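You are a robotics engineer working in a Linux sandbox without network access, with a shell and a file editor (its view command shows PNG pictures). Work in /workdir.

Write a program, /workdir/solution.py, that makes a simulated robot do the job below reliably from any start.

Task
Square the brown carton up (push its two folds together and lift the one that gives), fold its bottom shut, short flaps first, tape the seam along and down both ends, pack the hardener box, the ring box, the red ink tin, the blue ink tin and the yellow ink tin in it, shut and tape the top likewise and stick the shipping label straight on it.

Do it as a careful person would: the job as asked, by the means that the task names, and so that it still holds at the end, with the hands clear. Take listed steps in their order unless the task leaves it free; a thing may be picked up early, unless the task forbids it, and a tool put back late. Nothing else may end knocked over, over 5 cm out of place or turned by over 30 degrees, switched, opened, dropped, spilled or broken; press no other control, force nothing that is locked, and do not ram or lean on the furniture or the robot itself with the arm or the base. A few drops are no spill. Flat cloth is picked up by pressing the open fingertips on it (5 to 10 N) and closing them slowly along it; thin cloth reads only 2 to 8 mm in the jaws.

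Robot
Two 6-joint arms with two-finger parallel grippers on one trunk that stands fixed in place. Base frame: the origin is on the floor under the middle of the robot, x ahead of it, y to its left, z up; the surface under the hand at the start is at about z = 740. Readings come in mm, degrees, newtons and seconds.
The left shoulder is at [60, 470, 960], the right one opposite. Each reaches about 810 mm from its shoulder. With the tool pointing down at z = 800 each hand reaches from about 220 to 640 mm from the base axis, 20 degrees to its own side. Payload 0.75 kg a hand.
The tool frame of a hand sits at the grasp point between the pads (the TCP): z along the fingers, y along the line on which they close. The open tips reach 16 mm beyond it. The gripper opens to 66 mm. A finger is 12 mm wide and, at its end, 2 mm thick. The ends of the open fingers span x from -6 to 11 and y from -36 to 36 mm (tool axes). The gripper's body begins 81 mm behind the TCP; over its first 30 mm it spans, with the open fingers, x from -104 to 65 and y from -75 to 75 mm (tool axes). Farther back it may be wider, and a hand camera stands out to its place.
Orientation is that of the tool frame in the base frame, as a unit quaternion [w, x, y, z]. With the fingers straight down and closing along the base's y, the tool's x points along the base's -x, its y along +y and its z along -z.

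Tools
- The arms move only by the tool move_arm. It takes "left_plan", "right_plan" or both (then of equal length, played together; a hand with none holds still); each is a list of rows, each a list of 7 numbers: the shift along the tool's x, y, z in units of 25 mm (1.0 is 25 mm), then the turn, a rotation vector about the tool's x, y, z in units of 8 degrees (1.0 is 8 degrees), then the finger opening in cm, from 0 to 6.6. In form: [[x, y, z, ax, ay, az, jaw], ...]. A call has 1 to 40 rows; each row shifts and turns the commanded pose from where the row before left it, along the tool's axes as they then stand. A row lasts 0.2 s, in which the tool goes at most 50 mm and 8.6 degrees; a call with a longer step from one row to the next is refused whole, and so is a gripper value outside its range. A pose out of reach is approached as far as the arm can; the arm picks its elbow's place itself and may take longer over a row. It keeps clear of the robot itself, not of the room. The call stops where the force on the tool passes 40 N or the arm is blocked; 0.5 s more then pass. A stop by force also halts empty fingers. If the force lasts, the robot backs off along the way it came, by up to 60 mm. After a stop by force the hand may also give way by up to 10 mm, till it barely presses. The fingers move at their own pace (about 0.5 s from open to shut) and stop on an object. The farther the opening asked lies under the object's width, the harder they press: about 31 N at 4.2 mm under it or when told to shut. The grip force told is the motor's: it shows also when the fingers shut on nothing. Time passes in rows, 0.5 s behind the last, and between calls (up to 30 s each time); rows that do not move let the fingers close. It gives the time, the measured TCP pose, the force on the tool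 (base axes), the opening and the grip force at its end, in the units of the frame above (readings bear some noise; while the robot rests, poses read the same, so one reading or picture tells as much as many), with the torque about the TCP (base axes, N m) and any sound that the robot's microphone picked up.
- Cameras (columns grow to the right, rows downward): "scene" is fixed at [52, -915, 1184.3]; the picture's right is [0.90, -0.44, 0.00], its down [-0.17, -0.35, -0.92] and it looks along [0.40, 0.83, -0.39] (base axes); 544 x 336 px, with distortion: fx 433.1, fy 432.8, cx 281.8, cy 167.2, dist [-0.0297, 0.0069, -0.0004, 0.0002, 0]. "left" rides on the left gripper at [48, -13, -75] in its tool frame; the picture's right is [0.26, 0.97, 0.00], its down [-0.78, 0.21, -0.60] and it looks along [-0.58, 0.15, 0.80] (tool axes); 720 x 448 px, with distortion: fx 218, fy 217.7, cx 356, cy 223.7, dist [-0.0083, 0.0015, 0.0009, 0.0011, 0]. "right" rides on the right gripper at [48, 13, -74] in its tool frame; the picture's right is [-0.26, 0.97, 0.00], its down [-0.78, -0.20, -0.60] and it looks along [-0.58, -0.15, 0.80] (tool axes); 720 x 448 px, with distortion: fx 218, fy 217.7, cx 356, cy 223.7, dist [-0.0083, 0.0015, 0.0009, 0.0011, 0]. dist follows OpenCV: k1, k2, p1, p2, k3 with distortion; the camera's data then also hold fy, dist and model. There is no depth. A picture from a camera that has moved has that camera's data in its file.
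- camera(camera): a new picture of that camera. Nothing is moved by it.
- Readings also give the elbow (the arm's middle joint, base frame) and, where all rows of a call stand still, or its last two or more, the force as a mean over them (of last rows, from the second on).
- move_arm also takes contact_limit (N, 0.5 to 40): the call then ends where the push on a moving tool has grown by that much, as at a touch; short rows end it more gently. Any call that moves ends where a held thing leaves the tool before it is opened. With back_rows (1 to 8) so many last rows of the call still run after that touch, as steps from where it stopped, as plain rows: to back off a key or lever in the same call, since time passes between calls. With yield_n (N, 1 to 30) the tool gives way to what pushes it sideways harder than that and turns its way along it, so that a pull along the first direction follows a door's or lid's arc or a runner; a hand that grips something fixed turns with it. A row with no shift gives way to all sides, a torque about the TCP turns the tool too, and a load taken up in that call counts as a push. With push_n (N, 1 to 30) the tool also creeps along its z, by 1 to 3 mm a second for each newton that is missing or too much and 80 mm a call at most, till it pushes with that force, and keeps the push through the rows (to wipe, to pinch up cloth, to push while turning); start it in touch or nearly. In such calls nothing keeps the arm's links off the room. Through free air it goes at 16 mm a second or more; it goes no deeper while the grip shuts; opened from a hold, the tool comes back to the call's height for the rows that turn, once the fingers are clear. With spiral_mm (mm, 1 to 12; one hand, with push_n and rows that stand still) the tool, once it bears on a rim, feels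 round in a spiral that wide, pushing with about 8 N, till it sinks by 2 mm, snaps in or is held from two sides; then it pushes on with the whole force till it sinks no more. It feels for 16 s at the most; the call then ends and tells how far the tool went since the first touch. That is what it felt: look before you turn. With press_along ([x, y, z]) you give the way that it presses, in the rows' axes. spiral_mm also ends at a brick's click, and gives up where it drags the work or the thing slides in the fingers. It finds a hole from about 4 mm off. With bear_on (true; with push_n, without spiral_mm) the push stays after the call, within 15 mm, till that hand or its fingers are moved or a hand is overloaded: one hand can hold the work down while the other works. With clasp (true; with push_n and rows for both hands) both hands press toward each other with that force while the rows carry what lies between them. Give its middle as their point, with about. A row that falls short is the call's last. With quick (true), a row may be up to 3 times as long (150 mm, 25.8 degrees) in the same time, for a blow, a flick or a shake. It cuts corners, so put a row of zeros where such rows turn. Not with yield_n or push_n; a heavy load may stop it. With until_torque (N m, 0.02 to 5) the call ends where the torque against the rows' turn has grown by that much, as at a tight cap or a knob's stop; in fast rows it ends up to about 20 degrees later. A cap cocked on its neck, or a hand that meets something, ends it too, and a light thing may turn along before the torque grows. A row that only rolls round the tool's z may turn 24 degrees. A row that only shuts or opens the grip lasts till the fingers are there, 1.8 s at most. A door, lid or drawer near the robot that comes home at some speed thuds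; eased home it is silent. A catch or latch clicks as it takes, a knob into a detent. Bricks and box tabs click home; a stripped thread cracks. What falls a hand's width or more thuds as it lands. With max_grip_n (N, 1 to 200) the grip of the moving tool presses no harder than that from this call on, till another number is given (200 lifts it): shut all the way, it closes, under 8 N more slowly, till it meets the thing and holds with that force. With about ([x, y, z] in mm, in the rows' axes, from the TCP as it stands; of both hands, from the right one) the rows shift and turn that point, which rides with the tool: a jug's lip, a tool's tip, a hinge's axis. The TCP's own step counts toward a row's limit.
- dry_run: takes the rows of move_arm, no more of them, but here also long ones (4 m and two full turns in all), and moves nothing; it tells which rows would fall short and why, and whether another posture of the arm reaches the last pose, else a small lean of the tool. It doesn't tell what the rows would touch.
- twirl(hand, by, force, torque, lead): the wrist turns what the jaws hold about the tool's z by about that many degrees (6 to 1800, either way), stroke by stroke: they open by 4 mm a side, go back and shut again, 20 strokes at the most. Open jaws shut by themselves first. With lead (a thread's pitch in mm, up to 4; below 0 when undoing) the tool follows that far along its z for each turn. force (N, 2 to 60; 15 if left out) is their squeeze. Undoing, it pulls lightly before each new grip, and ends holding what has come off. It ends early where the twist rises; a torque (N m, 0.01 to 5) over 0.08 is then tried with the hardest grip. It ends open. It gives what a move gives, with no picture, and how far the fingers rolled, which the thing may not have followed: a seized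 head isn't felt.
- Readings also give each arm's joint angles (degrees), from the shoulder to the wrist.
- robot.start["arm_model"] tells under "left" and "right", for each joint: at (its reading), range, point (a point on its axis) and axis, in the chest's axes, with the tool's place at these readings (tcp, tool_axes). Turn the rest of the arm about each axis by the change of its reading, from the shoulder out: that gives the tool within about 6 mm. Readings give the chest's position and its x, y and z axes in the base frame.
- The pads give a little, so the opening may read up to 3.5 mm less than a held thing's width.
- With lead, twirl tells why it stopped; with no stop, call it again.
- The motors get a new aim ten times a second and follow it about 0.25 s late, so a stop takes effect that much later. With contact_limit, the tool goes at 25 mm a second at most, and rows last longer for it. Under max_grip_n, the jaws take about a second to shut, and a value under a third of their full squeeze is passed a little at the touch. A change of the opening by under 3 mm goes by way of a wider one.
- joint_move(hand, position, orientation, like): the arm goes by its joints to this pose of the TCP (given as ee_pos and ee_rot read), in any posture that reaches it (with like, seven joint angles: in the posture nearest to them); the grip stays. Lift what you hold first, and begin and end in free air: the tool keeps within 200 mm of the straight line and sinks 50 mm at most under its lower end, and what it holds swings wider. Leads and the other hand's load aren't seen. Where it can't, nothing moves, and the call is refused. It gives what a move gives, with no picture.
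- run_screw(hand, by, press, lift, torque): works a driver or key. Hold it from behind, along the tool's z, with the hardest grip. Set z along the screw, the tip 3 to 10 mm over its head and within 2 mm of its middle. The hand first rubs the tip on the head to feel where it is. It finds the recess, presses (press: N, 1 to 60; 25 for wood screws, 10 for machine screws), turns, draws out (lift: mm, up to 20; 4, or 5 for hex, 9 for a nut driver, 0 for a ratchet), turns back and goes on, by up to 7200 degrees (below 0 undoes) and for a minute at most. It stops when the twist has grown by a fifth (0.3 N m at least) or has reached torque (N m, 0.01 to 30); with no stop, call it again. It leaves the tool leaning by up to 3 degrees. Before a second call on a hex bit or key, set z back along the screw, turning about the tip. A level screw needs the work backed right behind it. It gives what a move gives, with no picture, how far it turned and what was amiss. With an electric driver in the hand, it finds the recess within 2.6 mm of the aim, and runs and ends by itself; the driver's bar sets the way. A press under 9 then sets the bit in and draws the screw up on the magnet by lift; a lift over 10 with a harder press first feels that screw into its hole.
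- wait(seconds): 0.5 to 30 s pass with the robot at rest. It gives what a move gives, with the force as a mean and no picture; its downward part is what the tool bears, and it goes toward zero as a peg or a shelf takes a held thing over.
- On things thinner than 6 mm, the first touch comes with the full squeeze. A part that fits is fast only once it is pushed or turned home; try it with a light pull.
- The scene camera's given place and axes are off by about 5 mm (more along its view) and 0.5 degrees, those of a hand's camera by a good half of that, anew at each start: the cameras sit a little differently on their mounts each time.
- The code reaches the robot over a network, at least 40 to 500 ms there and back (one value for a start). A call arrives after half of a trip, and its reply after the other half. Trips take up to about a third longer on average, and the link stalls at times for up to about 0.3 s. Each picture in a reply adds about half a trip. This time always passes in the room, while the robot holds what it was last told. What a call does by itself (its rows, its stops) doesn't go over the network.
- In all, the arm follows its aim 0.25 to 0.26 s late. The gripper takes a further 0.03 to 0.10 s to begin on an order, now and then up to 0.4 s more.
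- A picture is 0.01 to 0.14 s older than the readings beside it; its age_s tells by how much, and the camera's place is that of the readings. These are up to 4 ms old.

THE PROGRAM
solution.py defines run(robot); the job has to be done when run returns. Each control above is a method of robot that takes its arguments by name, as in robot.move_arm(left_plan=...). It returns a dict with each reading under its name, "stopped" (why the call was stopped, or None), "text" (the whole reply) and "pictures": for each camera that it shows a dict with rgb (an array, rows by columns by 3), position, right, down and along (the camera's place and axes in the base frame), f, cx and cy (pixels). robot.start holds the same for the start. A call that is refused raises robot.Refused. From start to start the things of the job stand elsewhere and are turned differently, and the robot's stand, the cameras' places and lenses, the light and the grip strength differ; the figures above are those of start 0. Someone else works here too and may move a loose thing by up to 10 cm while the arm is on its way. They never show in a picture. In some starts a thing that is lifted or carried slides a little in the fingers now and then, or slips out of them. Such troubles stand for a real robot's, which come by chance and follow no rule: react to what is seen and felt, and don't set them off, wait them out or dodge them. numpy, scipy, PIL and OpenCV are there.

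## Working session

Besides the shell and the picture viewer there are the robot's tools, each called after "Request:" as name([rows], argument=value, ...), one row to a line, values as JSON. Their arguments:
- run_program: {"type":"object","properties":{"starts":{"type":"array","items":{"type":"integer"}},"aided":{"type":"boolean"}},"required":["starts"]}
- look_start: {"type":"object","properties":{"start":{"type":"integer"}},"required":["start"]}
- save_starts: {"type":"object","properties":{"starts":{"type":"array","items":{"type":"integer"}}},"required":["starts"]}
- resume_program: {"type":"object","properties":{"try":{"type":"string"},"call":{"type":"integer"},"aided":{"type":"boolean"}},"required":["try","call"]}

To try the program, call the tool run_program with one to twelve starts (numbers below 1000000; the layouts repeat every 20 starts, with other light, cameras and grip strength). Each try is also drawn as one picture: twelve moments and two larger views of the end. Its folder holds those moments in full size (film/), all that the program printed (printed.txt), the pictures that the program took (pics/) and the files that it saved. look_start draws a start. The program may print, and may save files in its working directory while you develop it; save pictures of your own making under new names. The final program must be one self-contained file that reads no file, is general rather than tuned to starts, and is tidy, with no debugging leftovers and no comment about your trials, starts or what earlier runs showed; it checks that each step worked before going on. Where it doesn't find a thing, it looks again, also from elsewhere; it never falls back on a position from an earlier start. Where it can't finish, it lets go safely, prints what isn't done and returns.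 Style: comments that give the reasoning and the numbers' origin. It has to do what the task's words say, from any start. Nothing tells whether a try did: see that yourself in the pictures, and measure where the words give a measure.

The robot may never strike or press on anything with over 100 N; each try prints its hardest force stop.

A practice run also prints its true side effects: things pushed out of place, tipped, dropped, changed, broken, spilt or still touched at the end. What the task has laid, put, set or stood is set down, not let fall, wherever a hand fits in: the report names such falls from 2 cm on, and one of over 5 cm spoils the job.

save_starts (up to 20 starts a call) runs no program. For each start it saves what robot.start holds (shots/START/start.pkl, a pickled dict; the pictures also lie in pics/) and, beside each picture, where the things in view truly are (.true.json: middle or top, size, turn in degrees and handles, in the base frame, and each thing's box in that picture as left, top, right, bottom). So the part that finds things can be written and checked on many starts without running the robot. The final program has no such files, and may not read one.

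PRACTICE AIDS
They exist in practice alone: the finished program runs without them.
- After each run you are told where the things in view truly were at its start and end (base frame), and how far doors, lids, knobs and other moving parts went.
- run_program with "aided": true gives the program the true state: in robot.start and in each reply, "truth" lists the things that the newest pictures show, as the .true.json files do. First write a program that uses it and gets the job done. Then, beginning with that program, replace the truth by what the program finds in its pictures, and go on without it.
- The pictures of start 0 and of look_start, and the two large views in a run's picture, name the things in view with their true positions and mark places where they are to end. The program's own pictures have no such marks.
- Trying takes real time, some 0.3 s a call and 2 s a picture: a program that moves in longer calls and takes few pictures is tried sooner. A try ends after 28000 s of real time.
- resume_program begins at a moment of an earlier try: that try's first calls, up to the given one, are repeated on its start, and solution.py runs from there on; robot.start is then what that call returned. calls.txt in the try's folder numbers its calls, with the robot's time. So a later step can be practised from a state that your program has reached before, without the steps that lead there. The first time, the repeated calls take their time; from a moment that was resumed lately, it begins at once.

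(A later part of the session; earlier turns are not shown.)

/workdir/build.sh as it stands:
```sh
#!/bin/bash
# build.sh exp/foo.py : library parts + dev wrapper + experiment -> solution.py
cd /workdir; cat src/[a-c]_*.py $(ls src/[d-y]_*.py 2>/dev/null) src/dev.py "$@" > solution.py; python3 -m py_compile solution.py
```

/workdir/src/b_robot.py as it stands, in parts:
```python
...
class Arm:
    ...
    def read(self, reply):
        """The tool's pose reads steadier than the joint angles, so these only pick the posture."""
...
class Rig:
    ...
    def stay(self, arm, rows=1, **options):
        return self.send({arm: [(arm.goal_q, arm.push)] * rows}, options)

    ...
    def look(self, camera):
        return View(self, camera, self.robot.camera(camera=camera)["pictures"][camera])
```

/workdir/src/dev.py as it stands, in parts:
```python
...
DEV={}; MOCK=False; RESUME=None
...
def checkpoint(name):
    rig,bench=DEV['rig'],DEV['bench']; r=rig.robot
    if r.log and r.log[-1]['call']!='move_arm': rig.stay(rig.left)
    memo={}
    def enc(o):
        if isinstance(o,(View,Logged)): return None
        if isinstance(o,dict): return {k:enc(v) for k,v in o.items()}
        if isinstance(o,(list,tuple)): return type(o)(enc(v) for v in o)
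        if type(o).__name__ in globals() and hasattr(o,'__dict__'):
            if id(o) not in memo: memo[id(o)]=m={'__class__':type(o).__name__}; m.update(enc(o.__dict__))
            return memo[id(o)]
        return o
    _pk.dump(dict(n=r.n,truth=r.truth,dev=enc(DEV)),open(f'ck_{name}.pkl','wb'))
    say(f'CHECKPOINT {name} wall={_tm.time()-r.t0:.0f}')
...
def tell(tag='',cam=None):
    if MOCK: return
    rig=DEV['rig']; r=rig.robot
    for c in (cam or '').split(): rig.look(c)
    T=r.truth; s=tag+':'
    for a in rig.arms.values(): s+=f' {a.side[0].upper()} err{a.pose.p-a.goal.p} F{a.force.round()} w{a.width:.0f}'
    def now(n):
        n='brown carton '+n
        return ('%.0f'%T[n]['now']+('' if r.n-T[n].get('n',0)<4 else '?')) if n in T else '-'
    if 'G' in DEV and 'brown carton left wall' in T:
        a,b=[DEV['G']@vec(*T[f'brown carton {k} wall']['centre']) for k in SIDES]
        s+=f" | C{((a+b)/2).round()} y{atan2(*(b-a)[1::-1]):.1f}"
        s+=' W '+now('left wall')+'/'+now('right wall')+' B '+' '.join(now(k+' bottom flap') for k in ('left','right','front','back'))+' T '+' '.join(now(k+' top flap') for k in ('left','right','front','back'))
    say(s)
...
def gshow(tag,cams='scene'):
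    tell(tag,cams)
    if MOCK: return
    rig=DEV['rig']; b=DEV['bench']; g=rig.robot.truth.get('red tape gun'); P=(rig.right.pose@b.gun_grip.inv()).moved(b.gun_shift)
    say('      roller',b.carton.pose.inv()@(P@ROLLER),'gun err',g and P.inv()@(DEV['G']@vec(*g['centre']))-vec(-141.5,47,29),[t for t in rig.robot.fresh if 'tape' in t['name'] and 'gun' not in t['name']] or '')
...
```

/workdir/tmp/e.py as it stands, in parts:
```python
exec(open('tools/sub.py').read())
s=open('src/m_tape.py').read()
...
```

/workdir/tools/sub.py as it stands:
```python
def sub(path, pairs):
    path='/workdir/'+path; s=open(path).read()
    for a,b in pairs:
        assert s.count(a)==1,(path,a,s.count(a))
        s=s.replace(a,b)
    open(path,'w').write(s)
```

Request:
run_program(starts=[31,32,33,34])

```text
start 31: the program ran to its end; ended at 1150 s after 677 calls; force stops 0; side effects: none; picture: runs/070_start31/film.png
truly, at the start (base frame, mm): brown carton middle [390.0, -197.0, 742.0], turned -100.0 degrees; hardener box middle [402.0, 226.0, 756.0], turned -50.0 degrees; brown carton inside top [347.0, -190.0, 823.0], turned -100.0 degrees; ring box middle [452.0, -10.0, 752.0], turned 116.0 degrees; ink tin middle [309.0, 8.0, 760.0], turned 4.0 degrees; ink tin middle [329.0, 106.0, 760.0], turned 0.0 degrees; ink tin middle [557.0, 173.0, 760.0], turned 135.0 degrees; shipping label middle [591.0, 19.0, 815.0], turned -95.0 degrees; brown carton left wall middle [396.0, -167.0, 748.0], turned to 2.0 degrees (shut 90.0, open 0.0); brown carton left bottom flap middle [309.0, -153.0, 748.0], turned to 0.0 degrees (shut 90.0, open 0.0); brown carton front bottom flap middle [300.0, -182.0, 742.0], turned to 0.0 degrees (shut 90.0, open 0.0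); brown carton back wall middle [363.0, -355.0, 751.0], turned to 178.0 degrees (shut 90.0, open 0.0); brown carton left top flap middle [482.0, -182.0, 748.0], turned to 0.0 degrees (shut 90.0, open 0.0); brown carton back bottom flap middle [273.0, -339.0, 751.0], turned to 0.0 degrees (shut 90.0, open 0.0); brown carton front top flap middle [480.0, -213.0, 742.0], turned to 0.0 degrees (shut 90.0, open 0.0); label feeder middle [617.0, 17.0, 777.0], turned -95.0 degrees
truly, at the end (base frame, mm): brown carton middle [337.0, -155.0, 792.0], turned 149.0 degrees; shipping label middle [397.0, -48.0, 845.0], turned -121.0 degrees; brown carton left top flap middle [438.0, -122.0, 838.0], turned to 91.7 degrees (shut 90.0, open 0.0); label feeder middle [617.0, 17.0, 777.0], turned -95.0 degrees; brown carton back top flap middle [398.0, -48.0, 843.0], turned to 90.4 degrees (shut 90.0, open 0.0); brown carton back wall middle [419.0, -14.0, 792.0], turned to 91.1 degrees (shut 90.0, open 0.0); brown carton front top flap middle [358.0, -120.0, 843.0], turned to 90.3 degrees (shut 90.0, open 0.0); brown carton left wall middle [474.0, -142.0, 792.0], turned to 88.9 degrees (shut 90.0, open 0.0); brown carton front bottom flap middle [358.0, -120.0, 742.0], turned to 90.0 degrees (shut 90.0, open 0.0); brown carton right wall middle [282.0, -26.0, 792.0], turned to 88.9 degrees (shut 90.0, open 0.0); carton leaflet middle [835.0, -345.0, 873.0], turned -90.0 degrees; red tape gun middle [533.0, -543.0, 769.0], turned 12.0 degrees
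truly, parts that move: brown carton left wall turns from 90 (shut) to 0 (open) degrees: 2 at the start, 2 to 114.6 on the way, 88.9 at the end; brown carton left bottom flap turns from 90 (shut) to 0 (open) degrees: 0 at the start, 0 to 165.4 on the way, 89.8 at the end; brown carton front bottom flap turns from 90 (shut) to 0 (open) degrees: 0 at the start, -1.5 to 90.7 on the way, 90 at the end; brown carton back wall turns from 90 (shut) to 0 (open) degrees: 178 at the start, 45 to 178 on the way, 91.1 at the end; brown carton left top flap turns from 90 (shut) to 0 (open) degrees: 0 at the start, 0 to 146.2 on the way, 91.7 at the end; brown carton back bottom flap turns from 90 (shut) to 0 (open) degrees: 0 at the start, -1.5 to 90.6 on the way, 90 at the end; brown carton front top flap turns from 90 (shut) to 0 (open) degrees: 0 at the start, -52.5 to 90.4 on the way, 90.3 at the end; brown carton back top flap turns from 90 (shut) to 0 (open) degrees: 0 at the start, -54.7 to 90.6 on the way, 90.4 at the end
Trouble: an arm was stopped on its way (stopped in row 21 (left hand): the arm was blocked (upper arm on something outside); the commanded pose is now the measured one).
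Trouble: the left arm does not reach [301. 156. 950.] ([  54.   -3.  150. -175.   38.   97.]).
Trouble: the label feeder was not found.
Trouble: the label feeder was not found.
Trouble: the label feeder was not found.
Not done: sticking the label on, putting the tape gun back.

start 32: the program ran to its end; ended at 382 s after 201 calls; force stops 0; side effects: none; picture: runs/070_start32/film.png
truly, at the start (base frame, mm): brown carton middle [480.0, -120.0, 742.0], turned -90.0 degrees; hardener box middle [488.0, 245.0, 756.0], turned 80.0 degrees; brown carton inside top [435.0, -120.0, 823.0], turned -90.0 degrees; ring box middle [475.0, 65.0, 752.0], turned -86.0 degrees; ink tin middle [372.0, 55.0, 760.0], turned -2.0 degrees; ink tin middle [378.0, 140.0, 760.0], turned -2.0 degrees; ink tin middle [370.0, 224.0, 760.0], turned -2.0 degrees; shipping label middle [620.0, 110.0, 815.0], turned -90.0 degrees; brown carton left bottom flap middle [393.0, -90.0, 748.0], turned to 0.0 degrees (shut 90.0, open 0.0); brown carton front bottom flap middle [389.0, -120.0, 742.0], turned to 0.0 degrees (shut 90.0, open 0.0); brown carton left wall middle [480.0, -90.0, 748.0], turned to 2.0 degrees (shut 90.0, open 0.0); brown carton back bottom flap middle [389.0, -280.0, 751.0], turned to 0.0 degrees (shut 90.0, open 0.0); brown carton left top flap middle [567.0, -90.0, 748.0], turned to 0.0 degrees (shut 90.0, open 0.0); brown carton right bottom flap middle [393.0, -310.0, 745.0], turned to -0.0 degrees (shut 90.0, open 0.0); brown carton back wall middle [480.0, -280.0, 751.0], turned to 178.0 degrees (shut 90.0, open 0.0); brown carton front top flap middle [571.0, -120.0, 742.0], turned to 0.0 degrees (shut 90.0, open 0.0)
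truly, at the end (base frame, mm): hardener box middle [471.0, 357.0, 756.0], turned 83.0 degrees; brown carton inside top [332.0, 163.0, 823.0], turned -82.0 degrees; ring box middle [370.0, 416.0, 752.0], turned -136.0 degrees; ink tin middle [402.0, 327.0, 760.0], turned 7.0 degrees; ink tin middle [488.0, 441.0, 760.0], turned -16.0 degrees; ink tin middle [356.0, 305.0, 760.0], turned 0.0 degrees; shipping label middle [620.0, 110.0, 815.0], turned -90.0 degrees; brown carton back top flap middle [485.0, 55.0, 841.0], turned to 0.0 degrees (shut 90.0, open 0.0); brown carton back wall middle [395.0, 42.0, 841.0], turned to 143.2 degrees (shut 90.0, open 0.0); brown carton left wall middle [370.0, 216.0, 793.0], turned to 36.8 degrees (shut 90.0, open 0.0); brown carton back bottom flap middle [304.0, 29.0, 841.0], turned to 0.0 degrees (shut 90.0, open 0.0); brown carton left bottom flap middle [283.0, 203.0, 793.0], turned to 0.1 degrees (shut 90.0, open 0.0); brown carton right top flap middle [488.0, 8.0, 790.0], turned to -0.0 degrees (shut 90.0, open 0.0); brown carton right wall middle [401.0, -4.0, 790.0], turned to 36.8 degrees (shut 90.0, open 0.0); brown carton right bottom flap middle [315.0, -17.0, 790.0], turned to -0.0 degrees (shut 90.0, open 0.0); brown carton front bottom flap middle [286.0, 156.0, 742.0], turned to 0.1 degrees (shut 90.0, open 0.0)
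truly, parts that move: brown carton left bottom flap turns from 90 (shut) to 0 (open) degrees: 0 at the start, 0 to 0.3 on the way, 0.1 at the end; brown carton front bottom flap turns from 90 (shut) to 0 (open) degrees: 0 at the start, 0 to 0.1 on the way, 0.1 at the end; brown carton left wall turns from 90 (shut) to 0 (open) degrees: 2 at the start, 2 to 87.6 on the way, 36.8 at the end; brown carton back bottom flap turns from 90 (shut) to 0 (open) degrees: 0 at the start, 0 to 0 on the way, 0 at the end; brown carton left top flap turns from 90 (shut) to 0 (open) degrees: 0 at the start, 0 to 1.4 on the way, 1.4 at the end; brown carton right bottom flap turns from 90 (shut) to 0 (open) degrees: -0 at the start, -0 to -0 on the way, -0 at the end; brown carton back wall turns from 90 (shut) to 0 (open) degrees: 178 at the start, 92.4 to 178 on the way, 143.2 at the end; brown carton front top flap turns from 90 (shut) to 0 (open) degrees: 0 at the start, 0 to 0.3 on the way, 0.3 at the end
Trouble: the carton does not stand as it should.
Trouble: the carton does not stand as it should.
Trouble: the carton does not stand as it should.
Trouble: the carton does not stand as it should.
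Not done: squaring the carton up, turning its bottom up, folding the bottom's short flaps, folding its long flaps, taping the bottom, turning the carton upright, opening it wide, packing the five items, folding the top's short flaps, folding its long flaps, taping the top, sticking the label on, putting the tape gun back.

start 33: the program ran to its end; ended at 1058 s after 516 calls; force stops 0; side effects: none; picture: runs/070_start33/film.png
truly, at the start (base frame, mm): brown carton middle [385.0, -213.0, 742.0], turned -72.0 degrees; hardener box middle [375.0, 151.0, 756.0], turned -86.0 degrees; brown carton inside top [343.0, -227.0, 823.0], turned -72.0 degrees; ring box middle [403.0, 7.0, 752.0], turned 100.0 degrees; ink tin middle [302.0, 32.0, 760.0], turned 6.0 degrees; ink tin middle [480.0, 153.0, 760.0], turned -160.0 degrees; ink tin middle [288.0, 199.0, 760.0], turned 2.0 degrees; shipping label middle [525.0, 30.0, 815.0], turned -108.0 degrees; brown carton left wall middle [376.0, -184.0, 748.0], turned to 2.0 degrees (shut 90.0, open 0.0); brown carton left bottom flap middle [293.0, -212.0, 748.0], turned to 0.0 degrees (shut 90.0, open 0.0); brown carton front bottom flap middle [299.0, -241.0, 742.0], turned to 0.0 degrees (shut 90.0, open 0.0); brown carton left top flap middle [459.0, -157.0, 748.0], turned to 0.0 degrees (shut 90.0, open 0.0); brown carton front top flap middle [472.0, -184.0, 742.0], turned to 0.0 degrees (shut 90.0, open 0.0); brown carton back wall middle [435.0, -365.0, 751.0], turned to 178.0 degrees (shut 90.0, open 0.0); brown carton back bottom flap middle [348.0, -393.0, 751.0], turned to 0.0 degrees (shut 90.0, open 0.0); brown carton back top flap middle [522.0, -336.0, 751.0], turned to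 0.0 degrees (shut 90.0, open 0.0)
truly, at the end (base frame, mm): brown carton middle [340.0, -166.0, 792.0], turned 153.0 degrees; hardener box middle [358.0, -99.0, 801.0], turned -113.0 degrees; shipping label middle [537.0, 27.0, 815.0], turned -90.0 degrees; brown carton front top flap middle [353.0, -140.0, 872.0], turned to 45.6 degrees (shut 90.0, open 0.0); brown carton back top flap middle [397.0, -44.0, 872.0], turned to 45.5 degrees (shut 90.0, open 0.0); brown carton right top flap middle [311.0, -59.0, 836.0], turned to 94.5 degrees (shut 90.0, open 0.0); brown carton right wall middle [275.0, -42.0, 792.0], turned to 88.5 degrees (shut 90.0, open 0.0); brown carton left top flap middle [438.0, -125.0, 840.0], turned to 88.4 degrees (shut 90.0, open 0.0); brown carton back wall middle [410.0, -18.0, 792.0], turned to 91.5 degrees (shut 90.0, open 0.0); brown carton left wall middle [475.0, -142.0, 792.0], turned to 88.5 degrees (shut 90.0, open 0.0); brown carton front bottom flap middle [358.0, -130.0, 742.0], turned to 90.0 degrees (shut 90.0, open 0.0); label feeder middle [550.0, 21.0, 777.0], turned -107.0 degrees; red tape gun middle [647.0, -308.0, 769.0], turned 97.0 degrees
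truly, parts that move: brown carton left wall turns from 90 (shut) to 0 (open) degrees: 2 at the start, 2 to 135 on the way, 88.5 at the end; brown carton left bottom flap turns from 90 (shut) to 0 (open) degrees: 0 at the start, 0 to 167.9 on the way, 89.8 at the end; brown carton front bottom flap turns from 90 (shut) to 0 (open) degrees: 0 at the start, -1.5 to 90.8 on the way, 90 at the end; brown carton left top flap turns from 90 (shut) to 0 (open) degrees: 0 at the start, 0 to 146.3 on the way, 88.4 at the end; brown carton front top flap turns from 90 (shut) to 0 (open) degrees: 0 at the start, -51.3 to 90.3 on the way, 45.6 at the end; brown carton back wall turns from 90 (shut) to 0 (open) degrees: 178 at the start, 45 to 178 on the way, 91.5 at the end; brown carton back bottom flap turns from 90 (shut) to 0 (open) degrees: 0 at the start, -1.5 to 90.6 on the way, 90 at the end; brown carton back top flap turns from 90 (shut) to 0 (open) degrees: 0 at the start, -57.2 to 90.3 on the way, 45.5 at the end
Trouble: an arm was stopped on its way (stopped in row 35 (right hand): the held thing left the tool; the commanded pose is now the measured one).
Trouble: there is no room to pick the tape gun up.
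Trouble: there is no room to pick the tape gun up.
Trouble: there is no room to pick the tape gun up.
Trouble: there is no room to pick the tape gun up.
Not done: taping the top, sticking the label on, putting the tape gun back.

start 34: the program ran to its end; ended at 1324 s after 681 calls; force stops 0; side effects: none; picture: runs/070_start34/film.png
truly, at the start (base frame, mm): brown carton middle [430.0, -120.0, 742.0], turned -90.0 degrees; hardener box middle [532.0, 246.0, 756.0], turned 84.0 degrees; brown carton inside top [385.0, -120.0, 823.0], turned -90.0 degrees; ring box middle [452.0, 120.0, 752.0], turned -109.0 degrees; ink tin middle [364.0, 134.0, 760.0], turned 41.0 degrees; ink tin middle [356.0, 317.0, 760.0], turned -73.0 degrees; ink tin middle [320.0, 224.0, 760.0], turned -2.0 degrees; shipping label middle [570.0, 110.0, 815.0], turned -90.0 degrees; brown carton left bottom flap middle [343.0, -90.0, 748.0], turned to 0.0 degrees (shut 90.0, open 0.0); brown carton front bottom flap middle [339.0, -120.0, 742.0], turned to 0.0 degrees (shut 90.0, open 0.0); brown carton left wall middle [430.0, -90.0, 748.0], turned to 2.0 degrees (shut 90.0, open 0.0); brown carton left top flap middle [517.0, -90.0, 748.0], turned to 0.0 degrees (shut 90.0, open 0.0); brown carton back bottom flap middle [339.0, -280.0, 751.0], turned to 0.0 degrees (shut 90.0, open 0.0); brown carton front top flap middle [521.0, -120.0, 742.0], turned to 0.0 degrees (shut 90.0, open 0.0); brown carton back wall middle [430.0, -280.0, 751.0], turned to 178.0 degrees (shut 90.0, open 0.0); brown carton right bottom flap middle [343.0, -310.0, 745.0], turned to -0.0 degrees (shut 90.0, open 0.0)
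truly, at the end (base frame, mm): brown carton middle [328.0, -166.0, 792.0], turned 151.0 degrees; shipping label middle [387.0, -56.0, 845.0], turned -119.0 degrees; brown carton front top flap middle [348.0, -130.0, 843.0], turned to 90.5 degrees (shut 90.0, open 0.0); brown carton left top flap middle [430.0, -129.0, 837.0], turned to 92.9 degrees (shut 90.0, open 0.0); brown carton right top flap middle [306.0, -59.0, 835.0], turned to 96.5 degrees (shut 90.0, open 0.0); brown carton back top flap middle [388.0, -59.0, 843.0], turned to 90.5 degrees (shut 90.0, open 0.0); brown carton right wall middle [271.0, -39.0, 792.0], turned to 90.0 degrees (shut 90.0, open 0.0); brown carton left wall middle [465.0, -149.0, 792.0], turned to 90.0 degrees (shut 90.0, open 0.0); brown carton back wall middle [408.0, -23.0, 792.0], turned to 90.0 degrees (shut 90.0, open 0.0); label feeder middle [596.0, 110.0, 777.0], turned -90.0 degrees
truly, parts that move: brown carton left bottom flap turns from 90 (shut) to 0 (open) degrees: 0 at the start, 0 to 166 on the way, 89.8 at the end; brown carton front bottom flap turns from 90 (shut) to 0 (open) degrees: 0 at the start, -1.5 to 90.7 on the way, 90 at the end; brown carton left wall turns from 90 (shut) to 0 (open) degrees: 2 at the start, 2 to 133.5 on the way, 90 at the end; brown carton left top flap turns from 90 (shut) to 0 (open) degrees: 0 at the start, 0 to 146.2 on the way, 92.9 at the end; brown carton back bottom flap turns from 90 (shut) to 0 (open) degrees: 0 at the start, -1.5 to 90.8 on the way, 90 at the end; brown carton front top flap turns from 90 (shut) to 0 (open) degrees: 0 at the start, -54.6 to 90.7 on the way, 90.5 at the end; brown carton back wall turns from 90 (shut) to 0 (open) degrees: 178 at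 the start, 46.5 to 178 on the way, 90 at the end; brown carton right bottom flap turns from 90 (shut) to 0 (open) degrees: -0 at the start, -0 to 163.6 on the way, 89.8 at the end
The carton is packed, taped at bottom and top, and labelled.
```

View /workdir/runs/070_start32/film.png

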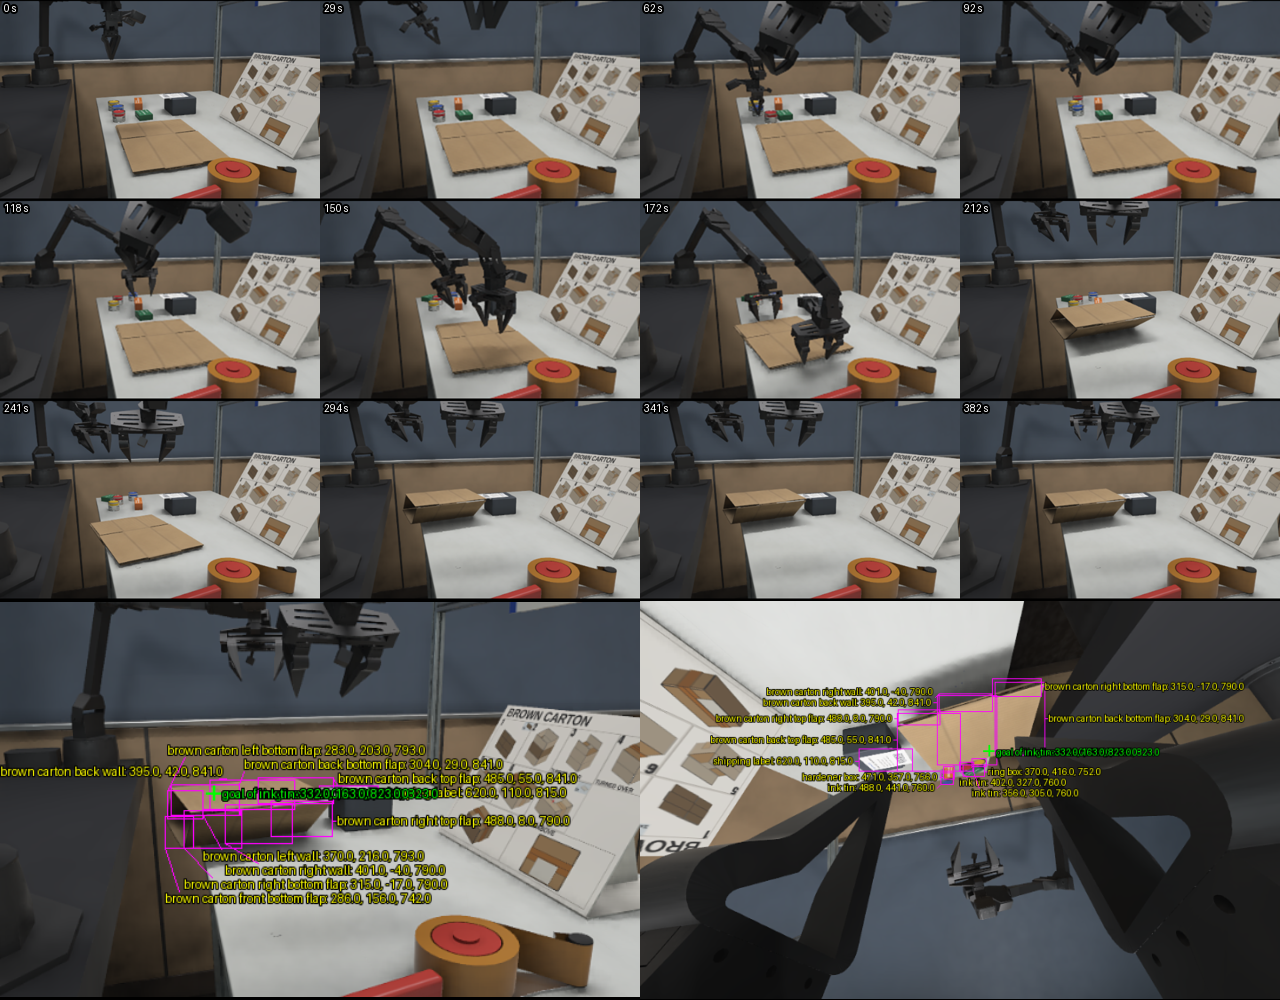

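```bash
cd /workdir && cat src/j_square.py; ls runs/070_start32 runs/070_start32/pics | head -80; sed -n 1,5p runs/070_start32/calls.txt
```

```text
# ----------------------------------------------------------------------------------------------
# Squaring the carton up. Places are given in the flat carton's frame.
# ----------------------------------------------------------------------------------------------

# The way up: the end walls' angle, the push along the diagonal between the folds and the push
# down the right wall (N), and the leans of the left and of the right hand. The diagonal's lever
# grows with the angle, so its push falls off. The push down the wall, well over the joints'
# friction, keeps the fingertips in the crease. The left hand leans away from the rising wall.
RISE = np.array([(2, 24, 0, 19, 18), (7, 23, 0, 19, 18), (13, 17, 0, 20, 18), (20, 10, 3, 22, 18), (30, 7, 5, 24, 18),
                 (45, 4, 7, 28, 17), (60, 3, 9, 32, 15), (72, 2.5, 10, 36, 13), (80, 2, 10, 40, 10), (88, 1.5, 10, 48, 8)])
# The four creases spring back by 45 degrees, so they are bent that far past square.
FOLDED, OVERBENT = 2.0, 135.0


def at_left_fold(flat, lean):
    """The toe stands on the table. At a lean of 19 degrees the heel is then as high as the crease."""
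    return flat @ touching(vec(-110, 0, (TOE - HEEL)[0] * sin(lean)), attitude(lean, 180, 180), HEEL)


def at_right_fold(flat, angle):
    """The heel on the crease. In the flat carton the push has a lever of only 3.2 mm, and each
    millimetre that a fingertip is off its crease takes half a millimetre from that."""
    lean = np.interp(angle, RISE[:, 0], RISE[:, 4])
    return flat @ touching(vec(110 + 160 * cos(angle), 0, BOARD + 160 * sin(angle)), attitude(lean, 0, 0), HEEL)


def squaring_room(bench, flat):
    rig, blocks = bench.rig, bench.blocks(bench.carton)
    swept = [part for angle in (FOLDED, OVERBENT) for part in lying(*flat.p[:2], flat.yaw, angle).blocks]
    room = min(gap_of_blocks(swept, [STAND_BLOCK, *blocks]), bench.inset(flat.p) - 70, bench.inset(flat @ (160 * X)) - 70)
    if room < 0:
        return room
    return min(room, ease(rig.left, [at_left_fold(flat, lean) for lean in RISE[[0, -1], 3]], blocks)[0],
               ease(rig.right, [at_right_fold(flat, angle) for angle in (FOLDED, 80, OVERBENT)], blocks)[0])


def squaring_place(bench, now):
    """Where both hands have room for the whole move, best square to the robot and close by."""
    options = []
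    for flat in [now, *(on_table(*place) for place in product(range(300, 440, 20), range(-220, -50, 20), (-100, -90, -80)))]:
        way = np.hypot(np.linalg.norm(flat.p - now.p), flat.yaw - now.yaw)
        options.append((min(squaring_room(bench, flat), 22) - way / 25 + 4 * (flat is now), flat))
    return best(options, "square the carton up", -5)[0]


def drag_flat(bench, start, target, angle):
    """Slide the flat carton along with a hand on each half: fingertips grip better than the table.
    If it stands partly open, they press it flat again."""
    rig, blocks, height = bench.rig, bench.blocks(bench.carton), 160 * sin(angle - FOLDED)
    grips, above = {}, {}
    for arm, x, z in ((rig.left, -80, 8), (rig.right, 200, 12)):
        options = []
        for y, lean, spin in product((0, -40, 40), (5, 20, 33), (0, 180)):
            azimuth = homeward(arm, start @ vec(x, y, z)) - start.yaw
            grip = touching(vec(x, y, z), attitude(lean, azimuth, azimuth + spin))
            room, q = ease(arm, [(start @ grip).moved((70 + height) * Z), start @ grip, target @ grip], blocks)
            options.append((min(room, 25) - lean / 10 - abs(y) / 20 - spin / 100, grip, q))
        grips[arm.side], above[arm.side] = best(options, "slide the carton along", -5)
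    travel(rig, bench.blocks(), **above)
    if not bench.carton_stayed():
        return
    rig.move(step=12, **{side: [(start @ grip).moved(5 * Z), Press(start @ grip, -5 * Z)] for side, grip in grips.items()})
    rig.work(limit=4, within=13, **{side: [Press(start.toward(target, part) @ grip, -5 * Z) for part in (0.3, 0.65, 1)]
                                   for side, grip in grips.items()})
    rig.move(step=12, **{arm.side: [arm.pose, arm.pose.moved((60 + height) * Z)] for arm in rig.arms.values()})
    if isinstance(bench.carton, Thing):
        bench.carton.pose = target
    else:
        sight_lying(bench, target, angle)


def rising(flat, angle, diagonal, downward, lean):
    """Both hands' goals for a line of RISE."""
    push = -diagonal * unit((220 + 160 * cos(angle), 0, 160 * sin(angle))) - downward * vec(cos(angle), 0, sin(angle))
    return (Press(at_left_fold(flat, lean), flat.R @ vec(-push[0], 0, -2 - diagonal / 7)),
            Press(at_right_fold(flat, angle), flat.R @ push))


def touch_crease(rig, crease, along):
    """The right heel comes up to its crease. The joints stick alike each time that they go the same
    way, so a miss in height is made up for by going it again."""
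    arm = rig.right
    for _ in range(4):
        rig.move(right=[crease.moved(15 * along), Press(crease, -2 * along)], step=4)
        miss = (arm.pose @ HEEL - crease @ HEEL)[2]
        note("heel", (miss,))
        if abs(miss) < 0.6:
            return
        arm.bias += arm.joints_for(crease.moved(-0.8 * miss * Z), arm.q) - arm.goal_q


def raise_walls(rig, flat, angle, harder, higher):
    """From above the two folds: push them together, lift the right one and take it over."""
    along, left, right = flat.R[:, 0], rig.left, rig.right
    flat = flat.moved(higher * Z - 6 * along)       # the right hand shoves the carton against the left one
    stop, beside = Press(at_left_fold(flat, 19), -2 * Z), at_right_fold(flat, angle).moved(13 * along)
    rig.move(stop.moved(15 * Z), beside.moved(15 * Z), step=15)
    rig.settle(left, right)
    rig.move(stop, beside, step=5)
    touch_crease(rig, at_right_fold(flat, angle), along)
    goals = [rising(flat, max(there, angle), diagonal + harder * (there < 10), downward, lean)
             for there, diagonal, downward, lean, _ in RISE[RISE[:, 0] > angle - 4]]
    for stretch, step in ((goals[:2], 3), (goals[2:], 6)):
        if stretch:
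            rig.move(*map(list, zip(*stretch)), step=step)
            tell("rise", "scene")
    stop = left.goal
    rig.move(left=stop.moved(6 * Z - 15 * along), step=4)
    rig.move(left=stop.moved(130 * Z - 170 * along))
    tell("alone", "scene")
    rig.move(right=[Press(at_right_fold(flat, over), -push * Z) for over, push in ((100, 10), (115, 7))], step=6)
    tell("115", "scene")
    rig.move(right=Press(at_right_fold(flat, OVERBENT), -4 * Z), step=3)
    rig.stay(right, 20)                     # held there, the creases set a little more
    tell("over", "scene")
    rig.move(right=[at_right_fold(flat, back).moved(up * Z) for back, up in ((120, 0), (105, 0), (95, 1), (88, 50))], step=8)


def as_it_lies(carton):
    """The frame under its front wall, and the angle of its end walls, which is seen to 2 degrees."""
    if isinstance(carton, Thing):
        return carton.pose, FOLDED
    angle = carton.shear + 90
    return on_table(*carton.wall(3).p[:2], carton.pose.yaw), angle if angle > FOLDED + 2.5 else FOLDED


def sight_lying(bench, flat, angle):
    bench.sight_carton(lambda numbers: lying(*numbers[:3], np.clip(numbers[3], FOLDED, 110)),
                       [[*flat.p[:2], flat.yaw, there] for there in (angle, 25)], [20, 25, 6, 25])


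def square_up(bench):
    rig, failures = bench.rig, 0
    if isinstance(bench.carton, Carton):
        sight_lying(bench, *as_it_lies(bench.carton))
    for _ in range(12):
        flat, angle = as_it_lies(bench.carton)
        if angle > 74:                      # the short flaps, folded in between the walls, do the rest
            return
        place = squaring_place(bench, flat)
        if place is not flat:
            drag_flat(bench, flat, place, angle)
            flat, angle = as_it_lies(bench.carton)
            if squaring_room(bench, flat) < 0:
                continue
        rig.left.jaw = rig.right.jaw = OPEN
        travel(rig, bench.blocks(), left=at_left_fold(flat, 22 + angle / 3).ahead(-90), right=at_right_fold(flat, angle).ahead(-80))
        if bench.carton_stayed():
            flat = as_it_lies(bench.carton)[0]
            bench.carton = lying(*flat.p[:2], flat.yaw, angle)
            raise_walls(rig, flat, angle, harder=min(3 * failures, 6), higher=(0, -1, 0.7)[failures % 3])
            sight_lying(bench, flat, 85)
            tell("squared")
            failures += 1
    raise Trouble("the carton does not stay square")
runs/070_start32:
calls.txt
film
film.png
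pics
printed.txt
solution.py

runs/070_start32/pics:
000_left.json
000_left.png
000_right.json
000_right.png
000_scene.json
000_scene.png
002_left.json
002_left.png
003_right.json
003_right.png
006_left.json
006_left.png
007_right.json
007_right.png
010_left.json
010_left.png
011_right.json
011_right.png
013_left.json
013_left.png
014_right.json
014_right.png
017_left.json
017_left.png
018_right.json
018_right.png
021_left.json
021_left.png
022_right.json
022_right.png
024_left.json
024_left.png
025_right.json
025_right.png
028_left.json
028_left.png
029_right.json
029_right.png
030_scene.json
030_scene.png
033_left.json
033_left.png
042_left.json
042_left.png
045_left.json
045_left.png
047_left.json
047_left.png
055_left.json
055_left.png
067_left.json
067_left.png
076_left.json
076_left.png
088_left.json
088_left.png
099_left.json
099_left.png
112_left.json
112_left.png
113_right.json
113_right.png
114_scene.json
114_scene.png
122_left.json
122_left.png
123_right.json
123_right.png
124_scene.json
124_scene.png
146_left.json
1 4.7 s move_arm
2 4.8 s camera
3 5.0 s camera
4 9.4 s move_arm
5 9.5 s camera
```

```bash
cd /workdir && echo "def main(bench): steps(bench,'survey','square')" > exp/sq.py && ./build.sh exp/sq.py && cat tools/d.sh tools/s.sh
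```

```text
#!/bin/bash
# d.sh run [from-pattern] : compact dev log
for d in /workdir/runs/$1*; do echo "== $d"; awk -v p="${2:-.}" '$0~p{f=1} f' $d/dev.txt | grep -v '\. look\|\. work\|\. take \|\. put the' | sed 's/  */ /g; s/\[ /[/g; s/\. / /g; s/\.\]/]/g; s/ \]/]/g' | cut -c1-${3:-175}; done
#!/bin/bash
# s.sh run : checkpoints and troubles
for d in /workdir/runs/$1*; do echo "== $(basename $d)"; grep -E 'CHECKPOINT|TROUBLE|stopped|Traceback|Error|thud|line [0-9]' $d/dev.txt | grep -v 'left the tool' | sed -E 's/^\[([0-9]+) [0-9]+s\] CHECKPOINT (\w+) .*/\2:\1/; s/<run_path>.//' | cut -c1-200 | tr '\n' ' '; echo; done; date +%T
```

Request:
run_program(starts=[32], aided=true)

```text
start 32: the program ran to its end; ended at 191 s after 115 calls; force stops 0; side effects: none; picture: runs/071_start32/film.png
truly, at the start (base frame, mm): brown carton middle [480.0, -120.0, 742.0], turned -90.0 degrees; hardener box middle [488.0, 245.0, 756.0], turned 80.0 degrees; brown carton inside top [435.0, -120.0, 823.0], turned -90.0 degrees; ring box middle [475.0, 65.0, 752.0], turned -86.0 degrees; ink tin middle [372.0, 55.0, 760.0], turned -2.0 degrees; ink tin middle [378.0, 140.0, 760.0], turned -2.0 degrees; ink tin middle [370.0, 224.0, 760.0], turned -2.0 degrees; shipping label middle [620.0, 110.0, 815.0], turned -90.0 degrees; brown carton left bottom flap middle [393.0, -90.0, 748.0], turned to 0.0 degrees (shut 90.0, open 0.0); brown carton front bottom flap middle [389.0, -120.0, 742.0], turned to 0.0 degrees (shut 90.0, open 0.0); brown carton left wall middle [480.0, -90.0, 748.0], turned to 2.0 degrees (shut 90.0, open 0.0); brown carton back bottom flap middle [389.0, -280.0, 751.0], turned to 0.0 degrees (shut 90.0, open 0.0); brown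 carton left top flap middle [567.0, -90.0, 748.0], turned to 0.0 degrees (shut 90.0, open 0.0); brown carton right bottom flap middle [393.0, -310.0, 745.0], turned to -0.0 degrees (shut 90.0, open 0.0); brown carton back wall middle [480.0, -280.0, 751.0], turned to 178.0 degrees (shut 90.0, open 0.0); brown carton front top flap middle [571.0, -120.0, 742.0], turned to 0.0 degrees (shut 90.0, open 0.0)
truly, at the end (base frame, mm): brown carton middle [422.0, -88.0, 742.0], turned -80.0 degrees; ring box middle [371.0, 416.0, 752.0], turned -136.0 degrees; ink tin middle [402.0, 327.0, 760.0], turned -1.0 degrees; ink tin middle [493.0, 387.0, 760.0], turned -2.0 degrees; shipping label middle [620.0, 110.0, 815.0], turned -90.0 degrees; brown carton back bottom flap middle [332.0, -102.0, 905.0], turned to 0.0 degrees (shut 90.0, open 0.0); brown carton left bottom flap middle [315.0, 8.0, 824.0], turned to 0.3 degrees (shut 90.0, open 0.0); brown carton right wall middle [442.0, -196.0, 824.0], turned to 90.7 degrees (shut 90.0, open 0.0); brown carton right bottom flap middle [356.0, -212.0, 824.0], turned to 0.0 degrees (shut 90.0, open 0.0); brown carton back wall middle [421.0, -85.0, 905.0], turned to 89.3 degrees (shut 90.0, open 0.0); brown carton left wall middle [401.0, 24.0, 824.0], turned to 90.7 degrees (shut 90.0, open 0.0); brown carton right top flap middle [528.0, -181.0, 824.0], turned to -0.0 degrees (shut 90.0, open 0.0); brown carton back top flap middle [511.0, -69.0, 905.0], turned to 0.0 degrees (shut 90.0, open 0.0); brown carton left top flap middle [487.0, 39.0, 824.0], turned to 0.0 degrees (shut 90.0, open 0.0); red tape gun middle [509.0, -526.0, 769.0], turned 10.0 degrees; brown carton front bottom flap middle [332.0, -104.0, 742.0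], turned to 0.2 degrees (shut 90.0, open 0.0)
truly, parts that move: brown carton left bottom flap turns from 90 (shut) to 0 (open) degrees: 0 at the start, 0 to 0.3 on the way, 0.3 at the end; brown carton front bottom flap turns from 90 (shut) to 0 (open) degrees: 0 at the start, 0 to 0.2 on the way, 0.2 at the end; brown carton left wall turns from 90 (shut) to 0 (open) degrees: 2 at the start, 2 to 114.2 on the way, 90.7 at the end; brown carton back bottom flap turns from 90 (shut) to 0 (open) degrees: 0 at the start, 0 to 0 on the way, 0 at the end; brown carton left top flap turns from 90 (shut) to 0 (open) degrees: 0 at the start, 0 to 0 on the way, 0 at the end; brown carton right bottom flap turns from 90 (shut) to 0 (open) degrees: -0 at the start, -0 to -0 on the way, 0 at the end; brown carton back wall turns from 90 (shut) to 0 (open) degrees: 178 at the start, 45 to 178 on the way, 89.3 at the end; brown carton front top flap turns from 90 (shut) to 0 (open) degrees: 0 at the start, 0 to 0.3 on the way, 0.3 at the end
done
```

```bash
cd /workdir && sed -n '/CHECKPOINT clear/,$p' runs/071_start32/dev.txt | cut -c1-190 | head -70
```

```text
[77 123s] CHECKPOINT clear wall=93
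[77 123s]  . square the carton up 16.06 P[420. -80. 740.]z[0.0, 0.0, 1.0]y-80
[77 123s]  . slide the carton along 9.08 P[-87. -45.  21.]z[0.44, 0.32, -0.84]y-144 [53. 43. 74.  0. 30. -0.]
[77 123s]  . slide the carton along 24.50 P[200.  -1.  28.]z[-0.03, 0.08, -1.0]y-70 [ 20.  25. 100.  -0.  50.   0.]
[81 129s]  . carton 0.87 [ 0.1 -1.8  0. ]
[83 133s]  . work 10.12 [-2.1  1.1 -0.5] [-1.3 -0.4 -0.3]
[84 134s]  . work 8.37 [-3.3  2.  -1. ] [-2.3 -0.5 -0.8]
[85 136s]  . work 6.86 [-3.2  2.  -1.5] [-3.  -0.4 -1.3]
[90 141s]  . carton 0.81 [ 0.6 -2.7  0. ]
[95 148s]  . heel 0.92
[96 150s]  . heel 0.74
[97 153s]  . heel 0.03
[99 155s] rise: L err[-0.5  1.3  0.2] F[-4. 22.  7.] w64 R err[-1.4  7.5 -1.9] F[  8. -18.  -2.] w66 | C[ 433. -150.  753.] y-79.0 W 6/6 B 0 0 0? 0 T 0 -0 0? 0?
[101 164s] rise: L err[-0.8  1.2  1.3] F[-4.  6.  8.] w66 R err[ 2.3 -4.1 -1.9] F[-6. -6. 10.] w66 | C[419. -82. 826.] y-79.4 W 86/86 B 0 0 0? 0 T 0 -0 0? 0
[104 168s] alone: L err[-1.7 -1.2  1.5] F[ 3. -3. -2.] w66 R err[ 2.5 -3.5 -1.6] F[-4. -5. 10.] w66 | C[420. -82. 824.] y-79.1 W 84/84 B 0 0 0? 0 T 0 -0 0? 0
[106 171s] 115: L err[-3.9 -0.3  1.6] F[ 3. -2. -2.] w66 R err[1.4 3.2 1.7] F[-4. -2.  7.] w66 | C[412. -42. 816.] y-79.4 W 114/114 B 0 0 0? 0 T 0? -0 0? 0
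[109 181s] over: L err[-4.3  0.2  1.8] F[ 2. -1. -2.] w66 R err[ 6.4 -3.9  1.4] F[-5. -6.  5.] w66 | C[412. -35. 808.] y-78.4 W 114/135 B 0 0 0 0 T 0? -0 0 0
[110 186s]  . look 18.84 [ 55.  -6. 104.   2.  41.  -3.]
[110 186s]  . look 19.68 [  7.  -0.  98.  40.  77. -88.]
[114 189s]  . carton 0.93 [419. -87. -79.  91.]
[114 189s] squared: L err[-3.   1.1 -0.1] F[-0.  0. -3.] w66 R err[ 1.5 -5.2  0.2] F[5. 1. 2.] w66 | C[420. -86. 824.] y-79.1 W 91/91 B 0 0 0 0 T 0 -0 0? 0
[115 190s] CHECKPOINT square wall=144
```

```bash
cd /workdir && python3 - <<'E'
exec(open('tools/sub.py').read())
sub('src/dev.py',[
("    for c in (cam or '').split(): rig.look(c)\n","    for c in (cam or '').split() if r.truth else (): rig.look(c)\n"),
("    if r.log and r.log[-1]['call']!='move_arm': rig.stay(rig.left)\n","    if r.truth and r.log and r.log[-1]['call']!='move_arm': rig.stay(rig.left)\n"),
("    tell(tag,cams)\n    if MOCK: return\n    rig=DEV['rig']; b=DEV['bench']; g=rig.robot.truth.get('shipping","    tell(tag,cams)\n    if MOCK or 'G' not in DEV: return\n    rig=DEV['rig']; b=DEV['bench']; g=rig.robot.truth.get('shipping"),
])
E
./build.sh exp/sq.py; sed -n 110,201p runs/070_start32/calls.txt | tr '\n' ';'
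```

```text
110 174.1 s move_arm;111 176.4 s move_arm;112 179.0 s move_arm;113 187.8 s move_arm;114 189.3 s move_arm;115 191.2 s move_arm;116 194.4 s move_arm;117 198.9 s move_arm;118 203.5 s move_arm;119 208.8 s move_arm;120 211.4 s move_arm;121 211.5 s camera;122 211.7 s camera;123 211.9 s camera;124 220.0 s move_arm;125 220.1 s camera;126 220.3 s camera;127 220.5 s camera;128 225.8 s move_arm;129 225.9 s camera;130 226.1 s camera;131 226.3 s camera;132 230.1 s move_arm;133 231.7 s move_arm;134 233.0 s move_arm;135 234.2 s move_arm;136 237.7 s move_arm;137 240.9 s move_arm;138 241.0 s camera;139 241.2 s camera;140 241.4 s camera;141 243.6 s move_arm;142 243.8 s camera;143 243.9 s camera;144 244.1 s camera;145 246.0 s move_arm;146 247.1 s move_arm;147 248.1 s move_arm;148 249.3 s move_arm;149 251.0 s move_arm;150 253.2 s move_arm;151 255.5 s move_arm;152 257.8 s move_arm;153 260.1 s move_arm;154 268.9 s move_arm;155 269.9 s move_arm;156 271.4 s move_arm;157 273.4 s move_arm;158 276.7 s move_arm;159 281.2 s move_arm;160 285.8 s move_arm;161 291.1 s move_arm;162 293.9 s move_arm;163 294.0 s camera;164 294.2 s camera;165 294.4 s camera;166 302.6 s move_arm;167 302.7 s camera;168 302.9 s camera;169 303.1 s camera;170 313.5 s move_arm;171 314.5 s move_arm;172 317.1 s move_arm;173 317.3 s camera;174 317.5 s camera;175 317.6 s camera;176 325.9 s move_arm;177 326.0 s camera;178 326.2 s camera;179 326.4 s camera;180 336.7 s move_arm;181 337.6 s move_arm;182 340.2 s move_arm;183 340.3 s camera;184 340.5 s camera;185 340.7 s camera;186 348.7 s move_arm;187 348.8 s camera;188 349.0 s camera;189 349.2 s camera;190 359.0 s move_arm;191 359.9 s move_arm;192 362.5 s move_arm;193 362.6 s camera;194 362.8 s camera;195 363.0 s camera;196 370.8 s move_arm;197 370.9 s camera;198 371.1 s camera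;199 371.3 s camera;200 381.3 s move_arm;201 382.1 s move_arm;
```

Request:
run_program(starts=[32])

```text
start 32: the program ran to its end; ended at 192 s after 113 calls; force stops 0; side effects: none; picture: runs/072_start32/film.png
truly, at the start (base frame, mm): brown carton middle [480.0, -120.0, 742.0], turned -90.0 degrees; hardener box middle [488.0, 245.0, 756.0], turned 80.0 degrees; brown carton inside top [435.0, -120.0, 823.0], turned -90.0 degrees; ring box middle [475.0, 65.0, 752.0], turned -86.0 degrees; ink tin middle [372.0, 55.0, 760.0], turned -2.0 degrees; ink tin middle [378.0, 140.0, 760.0], turned -2.0 degrees; ink tin middle [370.0, 224.0, 760.0], turned -2.0 degrees; shipping label middle [620.0, 110.0, 815.0], turned -90.0 degrees; brown carton left bottom flap middle [393.0, -90.0, 748.0], turned to 0.0 degrees (shut 90.0, open 0.0); brown carton front bottom flap middle [389.0, -120.0, 742.0], turned to 0.0 degrees (shut 90.0, open 0.0); brown carton left wall middle [480.0, -90.0, 748.0], turned to 2.0 degrees (shut 90.0, open 0.0); brown carton back bottom flap middle [389.0, -280.0, 751.0], turned to 0.0 degrees (shut 90.0, open 0.0); brown carton left top flap middle [567.0, -90.0, 748.0], turned to 0.0 degrees (shut 90.0, open 0.0); brown carton right bottom flap middle [393.0, -310.0, 745.0], turned to -0.0 degrees (shut 90.0, open 0.0); brown carton back wall middle [480.0, -280.0, 751.0], turned to 178.0 degrees (shut 90.0, open 0.0); brown carton front top flap middle [571.0, -120.0, 742.0], turned to 0.0 degrees (shut 90.0, open 0.0)
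truly, at the end (base frame, mm): brown carton middle [424.0, -80.0, 742.0], turned -80.0 degrees; ring box middle [371.0, 416.0, 752.0], turned -136.0 degrees; ink tin middle [403.0, 328.0, 760.0], turned -2.0 degrees; ink tin middle [492.0, 387.0, 760.0], turned -1.0 degrees; shipping label middle [620.0, 110.0, 815.0], turned -90.0 degrees; brown carton left bottom flap middle [318.0, 10.0, 824.0], turned to 0.3 degrees (shut 90.0, open 0.0); brown carton back bottom flap middle [335.0, -103.0, 905.0], turned to 0.0 degrees (shut 90.0, open 0.0); brown carton right bottom flap middle [358.0, -209.0, 823.0], turned to 0.0 degrees (shut 90.0, open 0.0); brown carton right wall middle [444.0, -194.0, 824.0], turned to 87.5 degrees (shut 90.0, open 0.0); brown carton left wall middle [404.0, 26.0, 824.0], turned to 87.5 degrees (shut 90.0, open 0.0); brown carton back wall middle [425.0, -87.0, 905.0], turned to 92.5 degrees (shut 90.0, open 0.0); brown carton right top flap middle [530.0, -178.0, 823.0], turned to -0.0 degrees (shut 90.0, open 0.0); brown carton back top flap middle [515.0, -70.0, 905.0], turned to 0.0 degrees (shut 90.0, open 0.0); brown carton left top flap middle [490.0, 42.0, 824.0], turned to 0.0 degrees (shut 90.0, open 0.0); brown carton front bottom flap middle [334.0, -97.0, 742.0], turned to 0.0 degrees (shut 90.0, open 0.0); red tape gun middle [509.0, -526.0, 769.0], turned 10.0 degrees
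truly, parts that move: brown carton left bottom flap turns from 90 (shut) to 0 (open) degrees: 0 at the start, 0 to 0.3 on the way, 0.3 at the end; brown carton front bottom flap turns from 90 (shut) to 0 (open) degrees: 0 at the start, 0 to 0 on the way, 0 at the end; brown carton left wall turns from 90 (shut) to 0 (open) degrees: 2 at the start, 2 to 133.5 on the way, 87.5 at the end; brown carton back bottom flap turns from 90 (shut) to 0 (open) degrees: 0 at the start, 0 to 0 on the way, 0 at the end; brown carton left top flap turns from 90 (shut) to 0 (open) degrees: 0 at the start, 0 to 0 on the way, 0 at the end; brown carton right bottom flap turns from 90 (shut) to 0 (open) degrees: -0 at the start, -0 to -0 on the way, 0 at the end; brown carton back wall turns from 90 (shut) to 0 (open) degrees: 178 at the start, 46.5 to 178 on the way, 92.5 at the end; brown carton front top flap turns from 90 (shut) to 0 (open) degrees: 0 at the start, 0 to 0 on the way, 0 at the end
done
```

```bash
cd /workdir && sed -n '/CHECKPOINT clear/,$p' runs/072_start32/dev.txt | cut -c1-190 | head -70
```

```text
[80 125s] CHECKPOINT clear wall=90
[80 125s]  . square the carton up 16.05 P[420. -80. 740.]z[0.0, 0.0, 1.0]y-80
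[80 125s]  . slide the carton along 9.12 P[-87. -45.  21.]z[0.44, 0.32, -0.84]y-144 [53. 43. 74. -0. 30.  0.]
[80 125s]  . slide the carton along 24.50 P[200.  -1.  28.]z[-0.03, 0.08, -1.0]y-70 [ 20.  25. 100.   0.  50.  -0.]
[84 130s]  . carton 0.85 [ 0.4 -1.9  0. ]
[86 135s]  . work 8.84 [-1.8  1.  -0.6] [-1.2 -0.5 -0.4]
[87 136s]  . work 7.34 [-3.   1.5 -1.5] [-2.2 -0.7 -0.9]
[88 137s]  . work 6.64 [-3.1  1.7 -1.9] [-2.9 -0.7 -1.3]
[93 142s]  . carton 0.82 [ 0.9 -1.8  0. ]
[98 150s]  . heel -2.40
[99 152s]  . heel -1.70
[100 154s]  . heel -1.02
[101 156s]  . heel -1.51
[102 159s] rise: L err[-1.9  1.4 -0.2] F[-6. 23.  6.] w64 R err[-5.5  7.7  2.1] F[  5. -17.  -1.] w66
[103 168s] rise: L err[-1.6  0.8  0.7] F[-3.  4.  8.] w64 R err[-0.6 -9.1 -1.7] F[-5. -4.  7.] w66
[105 171s] alone: L err[-2.8 -2.3  1.8] F[ 4. -2. -2.] w64 R err[-0.6 -7.8 -1.7] F[-3. -4.  5.] w66
[106 175s] 115: L err[-4.3 -1.4  2. ] F[ 4. -1. -3.] w64 R err[-1.2 -3.3  4.7] F[-4. -3.  6.] w66
[108 184s] over: L err[-5.1 -0.8  2.1] F[ 2. -1. -2.] w64 R err[ 1.2 -2.5  4.1] F[-5. -4.  1.] w66
[109 189s]  . look 18.84 [ 55.  -6. 105.   2.  41.  -3.]
[109 189s]  . look 19.68 [  7.  -0.  98.  40.  77. -87.]
[113 192s]  . carton 0.94 [420. -80. -79.  88.]
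[113 192s] squared: L err[-4.2  1.9 -0.7] F[ 1.  1. -1.] w64 R err[-4.6 -6.5  1.9] F[6. 0. 2.] w66
[113 192s] CHECKPOINT square wall=136
```

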